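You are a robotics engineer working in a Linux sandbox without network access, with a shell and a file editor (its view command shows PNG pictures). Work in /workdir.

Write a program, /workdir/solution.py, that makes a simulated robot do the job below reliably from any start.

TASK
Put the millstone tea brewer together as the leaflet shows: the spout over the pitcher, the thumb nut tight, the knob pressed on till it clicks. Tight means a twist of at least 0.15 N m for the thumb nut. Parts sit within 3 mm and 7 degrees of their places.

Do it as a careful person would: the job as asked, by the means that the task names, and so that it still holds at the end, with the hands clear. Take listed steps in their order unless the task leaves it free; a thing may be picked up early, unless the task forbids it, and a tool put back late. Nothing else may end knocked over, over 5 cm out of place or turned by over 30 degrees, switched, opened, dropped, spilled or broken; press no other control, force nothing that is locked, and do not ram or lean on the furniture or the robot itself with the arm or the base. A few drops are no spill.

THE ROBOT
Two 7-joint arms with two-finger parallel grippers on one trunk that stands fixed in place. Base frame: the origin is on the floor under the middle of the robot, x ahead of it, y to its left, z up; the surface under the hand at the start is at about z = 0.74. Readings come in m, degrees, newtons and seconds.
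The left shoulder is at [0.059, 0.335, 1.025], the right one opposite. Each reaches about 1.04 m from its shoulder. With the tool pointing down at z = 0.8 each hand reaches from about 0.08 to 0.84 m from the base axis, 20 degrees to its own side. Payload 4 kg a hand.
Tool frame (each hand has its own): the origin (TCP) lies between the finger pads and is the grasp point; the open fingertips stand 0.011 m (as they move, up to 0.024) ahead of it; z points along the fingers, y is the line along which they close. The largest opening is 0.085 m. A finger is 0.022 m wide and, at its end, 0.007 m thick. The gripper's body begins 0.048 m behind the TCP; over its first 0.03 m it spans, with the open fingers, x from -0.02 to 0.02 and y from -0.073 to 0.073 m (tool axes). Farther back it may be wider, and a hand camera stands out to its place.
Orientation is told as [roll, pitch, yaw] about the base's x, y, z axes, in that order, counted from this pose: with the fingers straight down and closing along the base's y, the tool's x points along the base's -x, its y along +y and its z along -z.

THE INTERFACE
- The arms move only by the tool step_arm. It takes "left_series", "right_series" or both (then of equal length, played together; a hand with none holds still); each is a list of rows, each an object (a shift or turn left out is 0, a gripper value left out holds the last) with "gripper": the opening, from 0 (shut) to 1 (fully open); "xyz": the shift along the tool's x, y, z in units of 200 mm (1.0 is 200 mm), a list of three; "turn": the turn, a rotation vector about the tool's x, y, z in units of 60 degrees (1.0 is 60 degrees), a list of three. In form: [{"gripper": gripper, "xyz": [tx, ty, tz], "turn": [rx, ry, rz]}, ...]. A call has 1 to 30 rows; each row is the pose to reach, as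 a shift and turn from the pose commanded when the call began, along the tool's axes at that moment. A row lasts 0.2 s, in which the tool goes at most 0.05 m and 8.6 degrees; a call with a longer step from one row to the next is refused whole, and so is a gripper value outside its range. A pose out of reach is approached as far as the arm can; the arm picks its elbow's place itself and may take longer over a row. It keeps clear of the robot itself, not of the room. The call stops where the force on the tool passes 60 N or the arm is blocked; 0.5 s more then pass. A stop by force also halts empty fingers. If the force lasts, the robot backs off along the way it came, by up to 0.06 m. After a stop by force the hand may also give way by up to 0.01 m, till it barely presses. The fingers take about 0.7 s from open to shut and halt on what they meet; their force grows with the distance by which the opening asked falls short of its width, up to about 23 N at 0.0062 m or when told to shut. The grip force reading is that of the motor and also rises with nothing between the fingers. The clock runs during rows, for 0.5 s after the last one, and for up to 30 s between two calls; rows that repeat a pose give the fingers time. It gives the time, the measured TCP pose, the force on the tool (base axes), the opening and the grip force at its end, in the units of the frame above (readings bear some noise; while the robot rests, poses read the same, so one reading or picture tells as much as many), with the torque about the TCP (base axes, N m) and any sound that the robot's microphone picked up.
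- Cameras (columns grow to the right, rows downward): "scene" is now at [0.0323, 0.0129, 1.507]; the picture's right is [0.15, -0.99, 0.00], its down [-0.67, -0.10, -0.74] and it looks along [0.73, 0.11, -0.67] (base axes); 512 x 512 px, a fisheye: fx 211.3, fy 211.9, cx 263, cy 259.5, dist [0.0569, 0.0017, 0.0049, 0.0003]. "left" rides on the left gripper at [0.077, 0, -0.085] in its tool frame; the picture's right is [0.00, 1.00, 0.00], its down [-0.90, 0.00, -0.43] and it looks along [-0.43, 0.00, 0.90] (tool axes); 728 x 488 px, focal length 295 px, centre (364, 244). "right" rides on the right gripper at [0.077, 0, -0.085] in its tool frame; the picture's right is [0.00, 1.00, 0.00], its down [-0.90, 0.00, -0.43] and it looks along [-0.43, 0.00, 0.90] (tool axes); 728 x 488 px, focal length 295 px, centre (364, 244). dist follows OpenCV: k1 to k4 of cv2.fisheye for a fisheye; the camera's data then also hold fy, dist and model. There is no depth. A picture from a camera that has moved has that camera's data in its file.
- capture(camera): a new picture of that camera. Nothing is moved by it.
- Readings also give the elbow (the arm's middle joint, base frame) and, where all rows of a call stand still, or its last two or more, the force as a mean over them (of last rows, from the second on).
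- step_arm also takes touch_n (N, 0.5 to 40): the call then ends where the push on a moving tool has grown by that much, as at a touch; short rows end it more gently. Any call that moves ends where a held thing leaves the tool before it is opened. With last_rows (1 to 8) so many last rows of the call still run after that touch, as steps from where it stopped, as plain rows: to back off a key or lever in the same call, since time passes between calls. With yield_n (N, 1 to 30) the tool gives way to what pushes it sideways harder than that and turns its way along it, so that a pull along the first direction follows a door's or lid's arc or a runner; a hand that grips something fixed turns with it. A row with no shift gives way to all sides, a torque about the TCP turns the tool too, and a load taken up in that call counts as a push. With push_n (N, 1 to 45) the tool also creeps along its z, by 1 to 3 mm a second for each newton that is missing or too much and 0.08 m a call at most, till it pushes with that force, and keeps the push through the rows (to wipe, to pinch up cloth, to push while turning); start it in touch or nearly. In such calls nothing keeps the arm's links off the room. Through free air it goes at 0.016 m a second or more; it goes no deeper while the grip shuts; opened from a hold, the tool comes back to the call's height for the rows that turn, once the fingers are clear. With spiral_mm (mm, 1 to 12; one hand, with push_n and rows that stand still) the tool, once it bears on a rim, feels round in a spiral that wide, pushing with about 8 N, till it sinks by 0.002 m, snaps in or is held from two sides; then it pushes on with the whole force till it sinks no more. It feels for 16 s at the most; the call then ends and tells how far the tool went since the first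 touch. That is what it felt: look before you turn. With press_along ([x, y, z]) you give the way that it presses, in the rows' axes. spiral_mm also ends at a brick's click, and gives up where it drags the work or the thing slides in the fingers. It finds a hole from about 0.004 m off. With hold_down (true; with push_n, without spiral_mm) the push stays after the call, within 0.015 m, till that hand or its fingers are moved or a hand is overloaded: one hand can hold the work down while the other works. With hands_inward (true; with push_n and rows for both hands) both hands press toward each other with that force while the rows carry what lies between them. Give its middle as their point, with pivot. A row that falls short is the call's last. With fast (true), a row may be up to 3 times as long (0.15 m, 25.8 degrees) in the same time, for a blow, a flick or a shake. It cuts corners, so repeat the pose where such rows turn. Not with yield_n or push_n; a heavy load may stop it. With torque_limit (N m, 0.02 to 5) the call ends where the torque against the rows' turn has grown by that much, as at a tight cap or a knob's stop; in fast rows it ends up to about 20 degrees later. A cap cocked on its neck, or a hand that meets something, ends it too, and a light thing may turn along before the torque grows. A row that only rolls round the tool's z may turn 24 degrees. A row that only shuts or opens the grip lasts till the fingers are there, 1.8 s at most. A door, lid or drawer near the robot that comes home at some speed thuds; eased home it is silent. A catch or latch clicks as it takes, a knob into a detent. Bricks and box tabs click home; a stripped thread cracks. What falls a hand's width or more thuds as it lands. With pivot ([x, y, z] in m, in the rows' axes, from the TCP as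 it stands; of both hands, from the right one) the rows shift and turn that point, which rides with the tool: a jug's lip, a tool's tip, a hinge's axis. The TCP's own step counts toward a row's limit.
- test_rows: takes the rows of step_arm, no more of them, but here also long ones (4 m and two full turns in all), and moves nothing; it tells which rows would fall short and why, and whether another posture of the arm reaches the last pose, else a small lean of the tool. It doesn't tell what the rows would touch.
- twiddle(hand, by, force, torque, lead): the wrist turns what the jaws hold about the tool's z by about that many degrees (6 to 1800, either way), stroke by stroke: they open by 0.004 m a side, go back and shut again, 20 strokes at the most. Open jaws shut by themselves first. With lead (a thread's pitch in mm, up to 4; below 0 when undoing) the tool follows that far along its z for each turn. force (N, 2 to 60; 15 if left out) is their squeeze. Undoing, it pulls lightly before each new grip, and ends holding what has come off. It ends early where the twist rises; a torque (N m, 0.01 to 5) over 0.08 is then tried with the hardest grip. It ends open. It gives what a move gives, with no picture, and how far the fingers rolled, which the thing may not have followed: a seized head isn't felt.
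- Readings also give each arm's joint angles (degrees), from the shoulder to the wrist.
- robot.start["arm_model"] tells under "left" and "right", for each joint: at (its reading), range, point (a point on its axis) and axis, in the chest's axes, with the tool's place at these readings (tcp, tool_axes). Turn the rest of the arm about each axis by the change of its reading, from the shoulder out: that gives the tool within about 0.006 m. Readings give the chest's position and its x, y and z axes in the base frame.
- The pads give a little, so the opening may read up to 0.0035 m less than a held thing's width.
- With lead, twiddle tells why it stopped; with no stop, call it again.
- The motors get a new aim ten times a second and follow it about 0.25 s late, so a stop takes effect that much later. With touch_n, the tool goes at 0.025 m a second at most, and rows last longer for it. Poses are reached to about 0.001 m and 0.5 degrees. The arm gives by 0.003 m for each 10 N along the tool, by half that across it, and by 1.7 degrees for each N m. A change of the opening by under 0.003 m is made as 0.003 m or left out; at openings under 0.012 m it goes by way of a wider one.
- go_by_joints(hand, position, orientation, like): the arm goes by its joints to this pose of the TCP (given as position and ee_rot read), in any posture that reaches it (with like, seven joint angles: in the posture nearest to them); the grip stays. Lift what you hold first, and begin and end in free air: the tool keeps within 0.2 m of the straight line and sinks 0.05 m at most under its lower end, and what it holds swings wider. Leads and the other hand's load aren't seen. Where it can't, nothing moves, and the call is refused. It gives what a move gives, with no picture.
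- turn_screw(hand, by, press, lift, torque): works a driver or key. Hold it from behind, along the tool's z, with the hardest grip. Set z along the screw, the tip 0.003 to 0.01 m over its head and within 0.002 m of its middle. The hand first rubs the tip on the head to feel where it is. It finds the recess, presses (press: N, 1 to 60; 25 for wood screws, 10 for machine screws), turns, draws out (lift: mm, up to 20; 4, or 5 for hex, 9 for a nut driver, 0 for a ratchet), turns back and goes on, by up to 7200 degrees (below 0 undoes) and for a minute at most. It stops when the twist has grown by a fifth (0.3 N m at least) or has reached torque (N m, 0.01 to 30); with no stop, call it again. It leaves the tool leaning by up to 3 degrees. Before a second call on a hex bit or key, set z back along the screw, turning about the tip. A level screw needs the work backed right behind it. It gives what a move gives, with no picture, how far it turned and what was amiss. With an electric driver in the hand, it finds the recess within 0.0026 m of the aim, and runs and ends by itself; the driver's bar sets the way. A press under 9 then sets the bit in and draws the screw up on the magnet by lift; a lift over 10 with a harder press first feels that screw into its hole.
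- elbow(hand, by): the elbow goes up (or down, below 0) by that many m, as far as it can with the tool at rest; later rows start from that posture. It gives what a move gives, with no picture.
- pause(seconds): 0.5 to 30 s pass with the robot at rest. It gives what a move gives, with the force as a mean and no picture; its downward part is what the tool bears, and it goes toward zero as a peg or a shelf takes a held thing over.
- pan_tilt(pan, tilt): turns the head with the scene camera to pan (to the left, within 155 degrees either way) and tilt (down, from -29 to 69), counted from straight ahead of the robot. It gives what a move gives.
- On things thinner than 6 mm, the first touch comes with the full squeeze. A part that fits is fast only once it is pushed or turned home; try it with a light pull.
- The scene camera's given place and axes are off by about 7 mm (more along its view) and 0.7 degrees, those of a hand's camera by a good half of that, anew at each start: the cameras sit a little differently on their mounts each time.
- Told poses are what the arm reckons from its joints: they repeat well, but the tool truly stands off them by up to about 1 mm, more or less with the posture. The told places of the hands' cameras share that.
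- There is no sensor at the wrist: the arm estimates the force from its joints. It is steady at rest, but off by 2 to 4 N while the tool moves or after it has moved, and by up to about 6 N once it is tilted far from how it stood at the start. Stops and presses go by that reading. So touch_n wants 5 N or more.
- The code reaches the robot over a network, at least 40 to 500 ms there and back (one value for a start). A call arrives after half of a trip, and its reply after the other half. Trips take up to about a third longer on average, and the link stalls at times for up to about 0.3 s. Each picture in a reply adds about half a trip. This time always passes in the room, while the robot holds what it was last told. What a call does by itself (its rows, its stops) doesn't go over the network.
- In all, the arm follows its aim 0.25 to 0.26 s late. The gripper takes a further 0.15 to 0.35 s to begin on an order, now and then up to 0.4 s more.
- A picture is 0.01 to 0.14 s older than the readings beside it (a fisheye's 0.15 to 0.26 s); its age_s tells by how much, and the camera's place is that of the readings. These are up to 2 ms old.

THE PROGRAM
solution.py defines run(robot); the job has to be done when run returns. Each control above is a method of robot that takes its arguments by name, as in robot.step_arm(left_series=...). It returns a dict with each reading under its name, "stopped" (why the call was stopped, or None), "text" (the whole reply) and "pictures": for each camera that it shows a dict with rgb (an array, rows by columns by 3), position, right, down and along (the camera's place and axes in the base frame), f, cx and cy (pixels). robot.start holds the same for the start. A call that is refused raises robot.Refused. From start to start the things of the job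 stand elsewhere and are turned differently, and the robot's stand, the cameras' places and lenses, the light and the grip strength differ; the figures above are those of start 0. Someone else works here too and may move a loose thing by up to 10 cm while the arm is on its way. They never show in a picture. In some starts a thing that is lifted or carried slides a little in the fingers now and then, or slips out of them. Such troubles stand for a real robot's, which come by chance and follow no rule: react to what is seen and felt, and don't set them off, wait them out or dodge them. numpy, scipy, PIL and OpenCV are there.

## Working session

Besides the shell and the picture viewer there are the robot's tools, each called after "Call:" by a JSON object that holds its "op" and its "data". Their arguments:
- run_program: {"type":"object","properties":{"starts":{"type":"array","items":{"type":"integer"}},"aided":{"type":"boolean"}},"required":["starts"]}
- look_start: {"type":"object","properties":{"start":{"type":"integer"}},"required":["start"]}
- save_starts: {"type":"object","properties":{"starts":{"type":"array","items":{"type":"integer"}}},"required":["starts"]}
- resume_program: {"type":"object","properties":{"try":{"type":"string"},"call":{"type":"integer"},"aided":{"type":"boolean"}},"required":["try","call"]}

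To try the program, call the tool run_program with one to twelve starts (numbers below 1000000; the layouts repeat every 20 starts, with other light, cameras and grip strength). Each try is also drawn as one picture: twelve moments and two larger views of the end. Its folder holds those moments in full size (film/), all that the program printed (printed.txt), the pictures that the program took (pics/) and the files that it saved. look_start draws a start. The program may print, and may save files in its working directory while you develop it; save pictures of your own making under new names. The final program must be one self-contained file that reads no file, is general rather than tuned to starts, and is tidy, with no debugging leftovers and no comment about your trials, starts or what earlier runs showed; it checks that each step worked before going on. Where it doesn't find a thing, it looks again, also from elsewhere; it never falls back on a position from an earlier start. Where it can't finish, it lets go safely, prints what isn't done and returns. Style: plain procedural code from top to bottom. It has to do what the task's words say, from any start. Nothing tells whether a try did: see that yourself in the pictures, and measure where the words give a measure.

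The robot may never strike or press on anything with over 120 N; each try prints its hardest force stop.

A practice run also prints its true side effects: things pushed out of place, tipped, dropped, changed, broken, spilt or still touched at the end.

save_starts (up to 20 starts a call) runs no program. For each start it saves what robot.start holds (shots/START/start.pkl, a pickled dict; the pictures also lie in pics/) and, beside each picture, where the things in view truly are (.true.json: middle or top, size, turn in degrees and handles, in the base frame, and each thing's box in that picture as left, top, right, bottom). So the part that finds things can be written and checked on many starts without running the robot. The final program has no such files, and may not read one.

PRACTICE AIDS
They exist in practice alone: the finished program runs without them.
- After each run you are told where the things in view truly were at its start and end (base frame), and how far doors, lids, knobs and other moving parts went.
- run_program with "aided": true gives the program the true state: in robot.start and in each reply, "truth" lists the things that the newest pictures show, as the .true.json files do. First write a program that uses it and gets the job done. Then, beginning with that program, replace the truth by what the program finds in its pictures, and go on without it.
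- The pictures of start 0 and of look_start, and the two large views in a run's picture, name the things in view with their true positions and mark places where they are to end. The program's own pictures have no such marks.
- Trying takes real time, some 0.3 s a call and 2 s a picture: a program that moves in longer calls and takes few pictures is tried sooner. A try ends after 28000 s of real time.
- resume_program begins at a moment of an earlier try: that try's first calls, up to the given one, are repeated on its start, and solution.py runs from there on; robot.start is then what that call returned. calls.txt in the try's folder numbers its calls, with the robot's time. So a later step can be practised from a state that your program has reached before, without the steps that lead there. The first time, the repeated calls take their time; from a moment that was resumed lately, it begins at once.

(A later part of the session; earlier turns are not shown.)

```bash
cd /workdir && wc src/*.py && cat src/0*.py src/1*.py src/2*.py
```

```text
  238  1439 10548 src/10_shapes.py
  264  1593 12847 src/20_vision.py
  276  1899 14505 src/30_find.py
  266  1381 10937 src/40_motion.py
  175   947  7685 src/50_survey.py
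  248  1672 13187 src/60_handle.py
  265  1268 10808 src/70_place.py
 1732 10199 80517 total
"""Puts the millstone tea brewer together, in the order of its leaflet.

Every part is found by fitting its shape to the edges in the hand cameras' pictures.
Lengths are in mm, angles in degrees, poses are 4 x 4 matrices in the robot's base frame.
"""
from itertools import islice, product, takewhile

import cv2
import numpy as np
from scipy.spatial.transform import Rotation

TABLE = 740.0
HANDS = ("left", "right")


# ---------------------------------------------------------------- poses

def pose(x=0.0, y=0.0, z=0.0, yaw=0.0, pitch=0.0, roll=0.0):
    m = np.eye(4)
    m[:3, :3] = Rotation.from_euler("xyz", [roll, pitch, yaw], degrees=True).as_matrix()
    m[:3, 3] = x, y, z
    return m


def inverse(m):
    return np.linalg.inv(m)


def apply(m, points):
    return np.asarray(points, float) @ m[:3, :3].T + m[:3, 3]


def nudged(m, step):
    """The pose shifted by step[:3] and turned about its own origin by the rotation vector step[3:]."""
    out = m.copy()
    out[:3, :3] = Rotation.from_rotvec(step[3:], degrees=True).as_matrix() @ m[:3, :3]
    out[:3, 3] += step[:3]
    return out


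def offset(a, b):
    """The step that nudges pose a onto pose b."""
    turn = Rotation.from_matrix(b[:3, :3] @ a[:3, :3].T).as_rotvec(degrees=True)
    return np.r_[b[:3, 3] - a[:3, 3], turn]


def raised(m, by):
    return pose(z=by) @ m


def at_height(m, z):
    return raised(m, z - m[2, 3])


def yaw_of(m):
    return np.degrees(np.arctan2(-m[0, 1], m[1, 1]))


def tilt_of(m):
    return np.degrees(np.arccos(np.clip(m[2, 2], -1, 1)))


def apart(a, b):
    return np.linalg.norm(a[:2, 3] - b[:2, 3])


def wrap(angle, period=360.0):
    return (angle + period / 2) % period - period / 2


def unit(v):
    return v / np.maximum(np.linalg.norm(v, axis=-1, keepdims=True), 1e-9)


# ---------------------------------------------------------------- the parts' shapes

# A shape stands on z = 0. It is a profile (r, z) turned about z, plus boxes (x0, x1, y0, y1, z0, z1),
# less pockets (boxes) and bores (x, r, z0, z1). "period" is the turn after which it looks the same.
SOCKET_X, PITCHER_X, CUP_X, LUG_X = -64.0, 16.0, 80.0, 44.0
SHAPES = {
    "base": dict(colour="dark", period=360, boxes=[(-109.8, 109.8, -49.8, 49.8, 1.7, 18)],
                 pockets=[(SOCKET_X - 13, SOCKET_X + 13, -13, 13, 8, 18)],
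                 bores=[(PITCHER_X, 26, 14, 18), (CUP_X, 18.5, 14, 18)]),
    "holder": dict(colour="brass", period=180, boxes=[(-62, 62, -20, 20, 0, 18)], pegs=[(-50, 50, -3, 3, 18, 34)]),
    "pillar": dict(colour="wood", period=90, creases=True,
                   profile=[(0, 10), (21, 10), (21, 15), (17, 22), (18.7, 41), (17.1, 62), (21, 68),
                            (21, 74), (2.9, 74), (2.9, 94.8), (1.9, 96), (0, 96)],
                   boxes=[(-12, 12, -12, 12, 0, 11), (-8, 8, -8, 8, 74, 78.5)]),
    "pitcher": dict(colour="dark", period=360, lip=3.7,
                    profile=[(0, 0), (22, 0), (24, 2), (25.2, 9), (25.4, 20), (24.4, 35), (23.9, 42), (24.7, 48),
                             (22, 48), (22, 4), (0, 4)]),
    "cup": dict(colour="white", period=0,
                profile=[(0, 0), (12.5, 0), (13, 2), (17, 4), (20.7, 9), (22, 15), (22, 21), (24, 26.3),
                         (22.8, 28), (20.5, 27), (19, 20), (18, 11), (11, 5), (0, 5)]),
    "bed": dict(colour="grey", period=360,
                profile=[(0, 0), (44.5, 0.6), (45.5, 4), (45.4, 20), (41.9, 19.6), (41.5, 6.2), (0, 6.2)],
                boxes=[(43, 69.6, -8.8, 8.8, 3, 6), (43, 67.8, -8.8, -6.2, 5, 13), (43, 67.8, 6.2, 8.8, 5, 13)],
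                pockets=[(-8.3, 8.3, -8.3, 8.3, 0, 6.2), (40, 46, -6, 6, 6, 20.1), (40, 46, -8, 8, 13.1, 20.1)]),
    "washer": dict(colour="white", period=0, profile=[(3.4, 0), (14.4, 0), (14.5, 4.3), (3.4, 5.1)]),
    "nut": dict(colour="brass", period=0, profile=[(3.2, 0.8), (12.9, 0.8), (12.9, 12.9), (3.2, 13.2)]),
    "bowl": dict(colour="grey", period=360,
                 profile=[(0, 22), (16, 22), (16, 0), (30, 0.4), (29.8, 61.6), (25.3, 62), (24, 60.3), (24, 27),
                          (0, 27)],
                 boxes=[(27, 53, -8, 8, 39, 53.7)], bores=[(LUG_X, 3.8, 39, 53.7)]),
    "basket": dict(colour="grey", period=0,
                   profile=[(0, 0), (22, 0), (23, 2.5), (23, 28.3), (28.3, 28.3), (28.1, 37.1), (21, 37), (21, 2),
                            (0, 2)]),
    "lid": dict(colour="grey", period=0,
                profile=[(0, 0), (19.5, 0), (19.5, 7.5), (29, 7.5), (29, 15.2), (3, 16.5), (2.9, 24), (0, 24)]),
    "handle": dict(colour="wood", period=0,
                   profile=[(0, 0), (3.2, 0.4), (3.3, 13.7), (6.7, 13.7), (6.7, 17), (5.9, 20.5), (7.4, 43), (7, 50),
                            (4.2, 53.3), (0, 53.3)]),
    "knob": dict(colour="wood", period=0,
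                 profile=[(0, 9), (3.3, 9), (3.3, 0), (7.7, 0), (7.7, 6), (10, 11), (10.2, 14), (9.6, 16.5),
                          (6.9, 20), (0, 20)]),
}
RASTER = 8


def in_box(x, y, z, box):
    return (x >= box[0]) & (x <= box[1]) & (y >= box[2]) & (y <= box[3]) & (z >= box[4]) & (z <= box[5])


def in_solid(shape, points):
    solid = np.zeros(points.shape[:-1], bool)
    x, y, z = np.ascontiguousarray(np.moveaxis(points, -1, 0), np.float32)
    if "section" in shape:
        rows, cols = shape["section"].shape
        row = np.clip(np.floor(z * RASTER).astype(int) + 1, 0, rows - 1)
        solid = shape["section"][row, np.minimum((np.hypot(x, y) * RASTER).astype(int), cols - 1)]
    for box in shape.get("boxes", ()):
        solid |= in_box(x, y, z, box)
    for box in shape.get("pockets", ()):
        solid &= ~in_box(x, y, z, box)
    for centre, radius, low, high in shape.get("bores", ()):
        solid &= ~((np.hypot(x - centre, y) < radius) & (z >= low) & (z <= high))
    return solid


def circle(radius, z, x=0.0):
    """Points and tangents round a level circle."""
    a = np.linspace(0, 2 * np.pi, 4 * int(max(5, radius)), endpoint=False)
    return np.c_[x + radius * np.cos(a), radius * np.sin(a), z + 0 * a, -np.sin(a), np.cos(a), 0 * a]


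def corners(box):
    return np.array([(x, y, z) for x in box[0:2] for y in box[2:4] for z in box[4:6]], float)


def line(a, b):
    """Points and tangents along a straight edge, short of its ends."""
    length = np.linalg.norm(b - a)
    count = int(np.clip(length, 1, 50))
    points = a + np.linspace(0, 1, count + 2)[1:-1, None] * (b - a)
    return np.c_[points, np.tile((b - a) / length, (count, 1))]


def plan_points(area, z, step):
    x, y = np.meshgrid(np.arange(area[0], area[1], step), np.arange(area[2], area[3], step))
    return np.dstack([x, y, np.full(x.shape, z)])


def box_edges(box):
    c = corners(box)
    return [line(c[i], c[i | bit]) for i in range(8) for bit in (1, 2, 4) if not i & bit]


def flank(profile):
    """Samples (r, z, normal r, normal z) of a turned surface, with a fan of normals at each soft bend."""
    samples, previous = [], None
    for a, b in zip(profile[:-1], profile[1:]):
        facing = np.arctan2(a[0] - b[0], b[1] - a[1])
        if previous is not None and 0 < facing - previous < 0.6:
            samples += [(*a, np.cos(t), np.sin(t)) for t in np.arange(previous, facing, 1.0 / max(a[0], 5))]
        count = int(np.ceil(np.linalg.norm(b - a) / 1.5))
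        samples += [(*(a + (b - a) * (k + 0.5) / count), np.cos(facing), np.sin(facing)) for k in range(count)]
        previous = facing
    return np.array(samples)


def prepare_shape(shape):
    """Adds the section, the flank, the sharp convex edges and the bounds to a shape."""
    edges = [e for box in shape.get("boxes", []) + shape.get("pockets", []) for e in box_edges(box)]
    edges += [circle(r, z, x) for x, r, *heights in shape.get("bores", ()) for z in heights]
    if "profile" in shape:
        profile = np.array(shape["profile"], float)
        section = np.zeros((profile.max(0)[::-1] * RASTER + 4).astype(int), np.uint8)
        cv2.fillPoly(section, [np.round(profile * RASTER + [0, 1]).astype(np.int32)], 1)
        shape.update(section=section > 0, flank=flank(profile))
        edges += [circle(r, z) for r, z in profile if r > 0]
    points, tangents = np.hsplit(np.vstack(edges), 2)
    u = unit(np.cross(tangents, [0.31, 0.47, 0.83]))
    a = np.linspace(0, 2 * np.pi, 48, endpoint=False)[:, None, None]
    around = np.cos(a) * u + np.sin(a) * np.cross(tangents, u)
    filled = in_solid(shape, points + 0.9 * around)
    sharp = (filled.mean(0) > 0.1) & ((filled.mean(0) < 0.44) | shape.get("creases", False) & (abs(filled.mean(0) - 0.75) < 0.08))
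    outward = -unit((around * filled[..., None]).sum(0))
    if "lip" in shape:
        points, ahead = (drawn_out(p, shape["lip"]) for p in (points, points + 0.1 * tangents))
        tangents = unit(ahead - points)
    tops = [plan_points(box, box[5], 9.0).reshape(-1, 3) for box in shape.get("boxes", []) + shape.get("pegs", [])]
    shape.update(points=points[sharp], tangents=tangents[sharp], outward=outward[sharp], hull=points,
                 cloud=np.vstack([points[::2], *tops]),
                 bounds=np.c_[points.min(0), points.max(0)].ravel(),
                 height=points[:, 2].max(), radius=np.hypot(points[:, 0], points[:, 1]).max())


def middle_of(name, where):
    return where @ pose(z=SHAPES[name]["height"] / 2)


def drawn_out(points, lip):
    """The points with the top rim drawn out to a pouring lip on the +x side."""
    bulge = lip * np.clip(1 - np.abs(np.arctan2(points[:, 1], points[:, 0])) / 0.5, 0, 1) ** 1.5
    bulge *= points[:, 2] > points[:, 2].max() - 1
    return points + bulge[:, None] * unit(points * [1, 1, 0])


# ---------------------------------------------------------------- the gripper's shape

def reach_of_tips(width):
    """How far the fingertips stand ahead of the TCP at this opening."""
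    return np.sqrt(57.15 ** 2 - (width / 2 - 4.9) ** 2) - 32.7


def finger_boxes(width):
    """Boxes round the pads, their carriers and the links, in the tool frame."""
    tip, y = reach_of_tips(width), width / 2
    one = [(-11.5, 11.5, y, y + 8, tip - 38, tip),
           (-9, 9, y + 7, y + 15, tip - 38, tip - 1),
           (-15, 15, y + 3, y + 30, tip - 58, tip - 31),
           (-20, 20, min(y, 12), max(y + 32, 62), -85, tip - 44)]
    return one + [(x0, x1, -y1, -y0, z0, z1) for x0, x1, y0, y1, z0, z1 in one]


PALM_BOXES = [(-38, 38, -45, 45, -150, -62), (-20, 20, -30, 30, -80, -48)]
WRIST_BOXES = [(30, 98, -24, 24, -118, -76), (-58, -30, -18, 18, -105, -65), (-48, 85, -50, 50, -165, -122),
               (-50, 50, -50, 50, -330, -150)]


# ---------------------------------------------------------------- pictures

# What the program knows: the robot, its last readings, each camera's correction,
# where the things are, and which parts have been put in place.
WORLD = {}


def edge_field(image):
    """Each pixel's gradient as a complex number, squared so that both sides of an edge count alike."""
    gx, gy = (cv2.Sobel(image, cv2.CV_32F, dx, 1 - dx, scale=0.125) for dx in (1, 0))
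    return ((gx + 1j * gy) ** 2).sum(2)


def make_view(picture, hand, tool, width, load=None):
    """A picture with its brightness and colour channels, its field of edge directions and its geometry."""
    rgb = np.asarray(picture["rgb"], np.float32)
    r, g, b = cv2.split(rgb)
    grey = cv2.GaussianBlur((r + 2 * g + b) / 4, (0, 0), 0.7)
    image = np.dstack([grey, cv2.GaussianBlur(np.dstack([r - g, (r + g) / 2 - b]) * 0.6, (0, 0), 1.0)])
    field = edge_field(image)
    power = np.abs(field)
    faint = np.maximum(2.5 * np.sqrt(np.median(power)), 0.8 + 0.012 * cv2.blur(grey, (7, 7)))
    told = np.eye(4)
    told[:3] = np.c_[picture["right"], picture["down"], picture["along"], 1000 * np.asarray(picture["position"])]
    told[:3, :3] = Rotation.from_matrix(told[:3, :3]).as_matrix()
    view = dict(rgb=rgb, image=image, field=(field / (power + faint ** 2)).astype(np.complex64), faint=faint,
                told=told, hand=hand, tool=tool, width=width, f=picture["f"], free=np.ones_like(grey),
                centre=np.array([picture["cx"], picture["cy"]]) - 0.5,
                held={load["name"]: tool @ load["grip"]} if load else {})
    for box in finger_boxes(width) + PALM_BOXES:
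        pixels = project(view, apply(tool, corners(np.add(box, [-3, 3, -3, 3, 0, 3]))))
        cv2.fillConvexPoly(view["free"], cv2.convexHull(np.clip(pixels, -9999, 9999).astype(np.int32)), 0)
    low, high = np.percentile(grey[view["free"] > 0], [70, 92])
    view["white"] = rgb[(grey >= low) & (grey <= high)].mean(0)
    return view


def camera_of(view):
    return view["told"] @ WORLD["mount"][view["hand"]]


def project(view, points):
    local = apply(inverse(camera_of(view)), points)
    return view["centre"] + view["f"] * local[..., :2] / np.maximum(local[..., 2:], 1.0)


def in_frame(view, pixels, margin=3):
    return np.all((pixels >= margin) & (pixels <= np.array(view["field"].shape[::-1]) - 1 - margin), axis=-1)


def sample(image, pixels):
    """The image's values at a two-dimensional array of pixel positions."""
    if np.iscomplexobj(image):
        return sample(image[..., None].view(np.float32), pixels).view(np.complex64)[..., 0]
    return cv2.remap(image, np.clip(pixels, -9, 9999).astype(np.float32), None, cv2.INTER_LINEAR)


def crossing(starts, end, box):
    """From where to where, as shares of the way, the lines from the starts to the end run through a box."""
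    way = end - starts
    way[np.abs(way) < 1e-9] = 1e-9
    a, b = (np.array(box[0::2]) - starts) / way, (np.array(box[1::2]) - starts) / way
    return np.maximum(np.minimum(a, b).max(-1), 0), np.minimum(np.maximum(a, b).min(-1), 1)


def behind_hand(view, points):
    to_tool = inverse(view["tool"])
    starts, eye = apply(to_tool, points), apply(to_tool, camera_of(view)[:3, 3])
    hidden = np.zeros(len(points), bool)
    for box in finger_boxes(view["width"]) + PALM_BOXES:
        enter, leave = crossing(starts, eye, np.add(box, [-1, 1, -1, 1, -1, 1]))
        hidden |= enter < leave
    return hidden


def behind_thing(view, points, name, where):
    shape, to_thing = SHAPES[name], inverse(where)
    starts, eye = apply(to_thing, points), apply(to_thing, camera_of(view)[:3, 3])
    enter, leave = crossing(starts, eye, shape["bounds"])
    hidden = enter < leave
    if hidden.any():
        shares = np.linspace(enter[hidden], leave[hidden], 40)[..., None]
        hidden[hidden] = in_solid(shape, starts[hidden] + shares * (eye - starts[hidden])).any(0)
    return hidden


def outline(view, name, where, others):
    """The points of a thing's edges and silhouette that the view shows, and their normals in the picture.

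    With None for the others, only the thing itself hides any of them.
    """
    shape, camera = SHAPES[name], camera_of(view)
    eye = apply(inverse(where), camera[:3, 3])
    points, outward = shape["points"], shape["outward"]
    normals = np.cross(shape["tangents"], eye - points)
    if "flank" in shape:
        r, z, nr, nz = shape["flank"].T
        cosine = (nr * r - nz * (eye[2] - z)) / (nr * np.hypot(eye[0], eye[1]) + 1e-9)
        r, z, nr, nz = np.tile(shape["flank"][np.abs(cosine) < 1].T, 2)
        half = np.arccos(cosine[np.abs(cosine) < 1])
        a = np.arctan2(eye[1], eye[0]) + np.r_[half, -half]
        facing = np.c_[nr * np.cos(a), nr * np.sin(a), nz]
        points = np.vstack([points, np.c_[r * np.cos(a), r * np.sin(a), z]])
        normals, outward = np.vstack([normals, facing]), np.vstack([outward, facing])
    normals = normals * np.sign((normals * outward).sum(1) + 1e-9)[:, None]
    points, lifted = apply(where, points), apply(where, points + 0.45 * outward)
    seen = ~behind_thing(view, lifted, name, where)
    if others is not None:
        seen[seen] = in_frame(view, project(view, points[seen])) & ~behind_hand(view, points[seen])
        for other, place in {**others, **view["held"]}.items():
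            if other != name:
                seen[seen] = ~behind_thing(view, points[seen] + [0, 0, 1], other, place)
    return points[seen], unit((normals[seen] @ where[:3, :3].T @ camera[:3, :3])[:, :2])


# ---------------------------------------------------------------- fitting shapes to pictures

def agreement(view, pixels, normals):
    """How well the picture's edges run along an outline, from -1 to 1 for each point."""
    return (sample(view["field"], pixels) * (normals[..., 0] - 1j * normals[..., 1]) ** 2).real


def support(views, name, where, others):
    """The mean agreement along a thing's outline; 0 if too little of it is in view."""
    found = [np.zeros(10)]
    for view in views:
        points, normals = outline(view, name, where, others)
        if len(points):
            found.append(agreement(view, project(view, points)[None], normals)[0])
    return np.concatenate(found).mean()


def grid(a, b, reach, step):
    """Shifts along the directions a and b, within a circle."""
    u = np.arange(-int(reach / step), int(reach / step) + 1) * step
    return np.array([i * np.asarray(a) + j * np.asarray(b) for i in u for j in u if np.hypot(i, j) <= reach], float)


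def level_grid(reach, step):
    return grid([1, 0, 0], [0, 1, 0], reach, step)


def cube_grid(reach, step):
    u = np.arange(-reach, reach + 0.01, step)
    return np.stack(np.meshgrid(u, u, u), -1).reshape(-1, 3)


def turns_within(where, reach, step):
    """The pose turned about its own axis, by steps to both sides."""
    return [where @ pose(yaw=a) for a in sorted(np.arange(-reach, reach + 0.01, step), key=abs)]


def search(views, name, guesses, shifts, others, doubt=0.4):
    """Of the guessed poses, each tried with all the shifts, the one that accounts for the most edges."""
    best, best_score = guesses[0], -np.inf
    for guess in guesses:
        score = np.zeros(len(shifts))
        for view in views:
            points, normals = outline(view, name, guess, others)
            if len(points):
                score += (agreement(view, project(view, points + shifts[:, None]), normals) - doubt).sum(1)
        score -= 0.01 * np.linalg.norm(shifts, axis=1)
        if score.max() > best_score:
            best, best_score = pose(*shifts[score.argmax()]) @ guess, score.max()
    return best


def edge_offsets(view, pixels, normals, reach):
    """How far along each normal the nearest clear edge lies (pixels), and how much it counts."""
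    steps = np.arange(-reach - 1, reach + 1.01, 0.5)
    across = pixels[:, None] + steps[:, None] * normals[:, None]
    along = (normals[:, ::-1] * [1, -1])[:, None]
    values = sum(sample(view["image"], across + k * along) for k in (-1, 0, 1)) / 3
    slope = np.linalg.norm(values[:, 2:] - values[:, :-2], axis=2)
    before, here, after, steps = slope[:, :-2], slope[:, 1:-1], slope[:, 2:], steps[2:-2]
    merit = np.sqrt(here) * ((here >= before) & (here > after)) * np.exp(-0.7 * (steps / reach) ** 2)
    pick = np.arange(len(pixels)), merit.argmax(1)
    before, here, after = before[pick], here[pick], after[pick]
    fine = np.clip(0.25 * (after - before) / np.maximum(2 * here - before - after, 1e-6), -0.25, 0.25)
    faint = sample(view["faint"], pixels[None])[0]
    return steps[pick[1]] + fine, (merit[pick] > 0) * here ** 2 / (here ** 2 + 4 * faint ** 2 + 1e-6)


def balanced(normals):
    """Weights by which all directions of an outline count about alike."""
    weights = 1 / (((normals @ normals[::4].T) ** 2 > 0.9).mean(1) + 0.05)
    return weights / weights.mean()


def exactness(views, name, where, others):
    """The share of a thing's outline that has a clear edge within about a pixel."""
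    found = [np.zeros(20)]
    for view in views:
        points, normals = outline(view, name, where, others)
        if len(points):
            miss, weight = edge_offsets(view, project(view, points), normals, 4)
            found.append(weight * np.exp(-miss ** 2) * balanced(normals))
    return np.concatenate(found).mean()


def edge_equations(view, points, normals, reach):
    """Weighted edge offsets, and how each changes as its point moves (per mm, base axes)."""
    pixels = project(view, points)
    miss, weight = edge_offsets(view, pixels, normals, reach)
    weight = np.sqrt(weight) / (1 + (miss / (0.5 * reach)) ** 2)
    rates = np.stack([((project(view, points + 0.1 * e) - pixels) * normals).sum(1) / 0.1 for e in np.eye(3)], 1)
    return miss * weight, rates * weight[:, None]


def with_turns(rates, arms):
    return np.c_[rates, np.radians(np.cross(arms, rates))]


def refine(views, name, guess, slack, others, prior=None, axes=np.eye(3), reaches=(3, 2, 1.5)):
    """Fits a pose to the edges. slack is how far it may well differ from the prior along and about the axes."""
    where, prior = guess, guess if prior is None else prior
    stiffness = np.kron(np.eye(2), axes.T) * (2.0 / np.array(slack, float))[:, None]
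    for reach in reaches:
        outlines = [(view, *outline(view, name, where, others)) for view in views]
        first = inverse(where)
        for _ in range(3):
            rows, misses = [stiffness], [stiffness @ offset(where, prior)]
            for view, points, normals in outlines:
                if len(points):
                    moved = apply(where @ first, points)
                    miss, rates = edge_equations(view, moved, normals, reach)
                    rows.append(with_turns(rates, moved - where[:3, 3]))
                    misses.append(miss)
            where = nudged(where, np.linalg.lstsq(np.vstack(rows), np.concatenate(misses), rcond=None)[0])
    return where


def best_fit(views, name, guesses, slack, others, **options):
    fits = [refine(views, name, guess, slack, others, **options) for guess in guesses]
    return max(fits, key=lambda where: support(views, name, where, others))


def calibrate(hand, views, things):
    """Corrects how a hand's camera sits, so that the things stand at one place each in all its views."""
    names = list(things)
    size = 6 + 3 * len(names)
    stiffness = np.diag([0.5, 0.5, 0.5, 4, 4, 4] + [0.3] * (size - 6))
    for scope, reach in (22, 6), (12, 5), (6, 4), (0, 3), (0, 2), (0, 1.5), (0, 1.5):
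        mount = WORLD["mount"][hand]
        rows, misses = [stiffness], [stiffness[:, :6] @ offset(mount, np.eye(4))]
        for view in views:
            for name in names if reach <= 2 else ["base"]:
                seen = things[name]
                if scope:
                    seen = search([view], name, turns_within(seen, 2, 1), level_grid(scope, 1.2), things)
                points, normals = outline(view, name, seen, things)
                if len(points):
                    miss, rates = edge_equations(view, points, normals, reach)
                    row, axes, k = np.zeros((len(points), size)), view["told"][:3, :3], 6 + 3 * names.index(name)
                    row[:, :6] = -with_turns(rates @ axes, (points - camera_of(view)[:3, 3]) @ axes)
                    row[:, k:k + 3] = with_turns(rates, points - seen[:3, 3])[:, [0, 1, 5]]
                    rows.append(row)
                    misses.append(miss + row[:, k:k + 3] @ offset(things[name], seen)[[0, 1, 5]])
        step = np.linalg.lstsq(np.vstack(rows), np.concatenate(misses), rcond=None)[0]
        WORLD["mount"][hand] = nudged(mount, step[:6])
        for name, (x, y, turn) in zip(names, step[6:].reshape(-1, 3)):
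            things[name] = nudged(things[name], [x, y, 0, 0, 0, turn])cat: 'src/0*.py': No such file or directory
```

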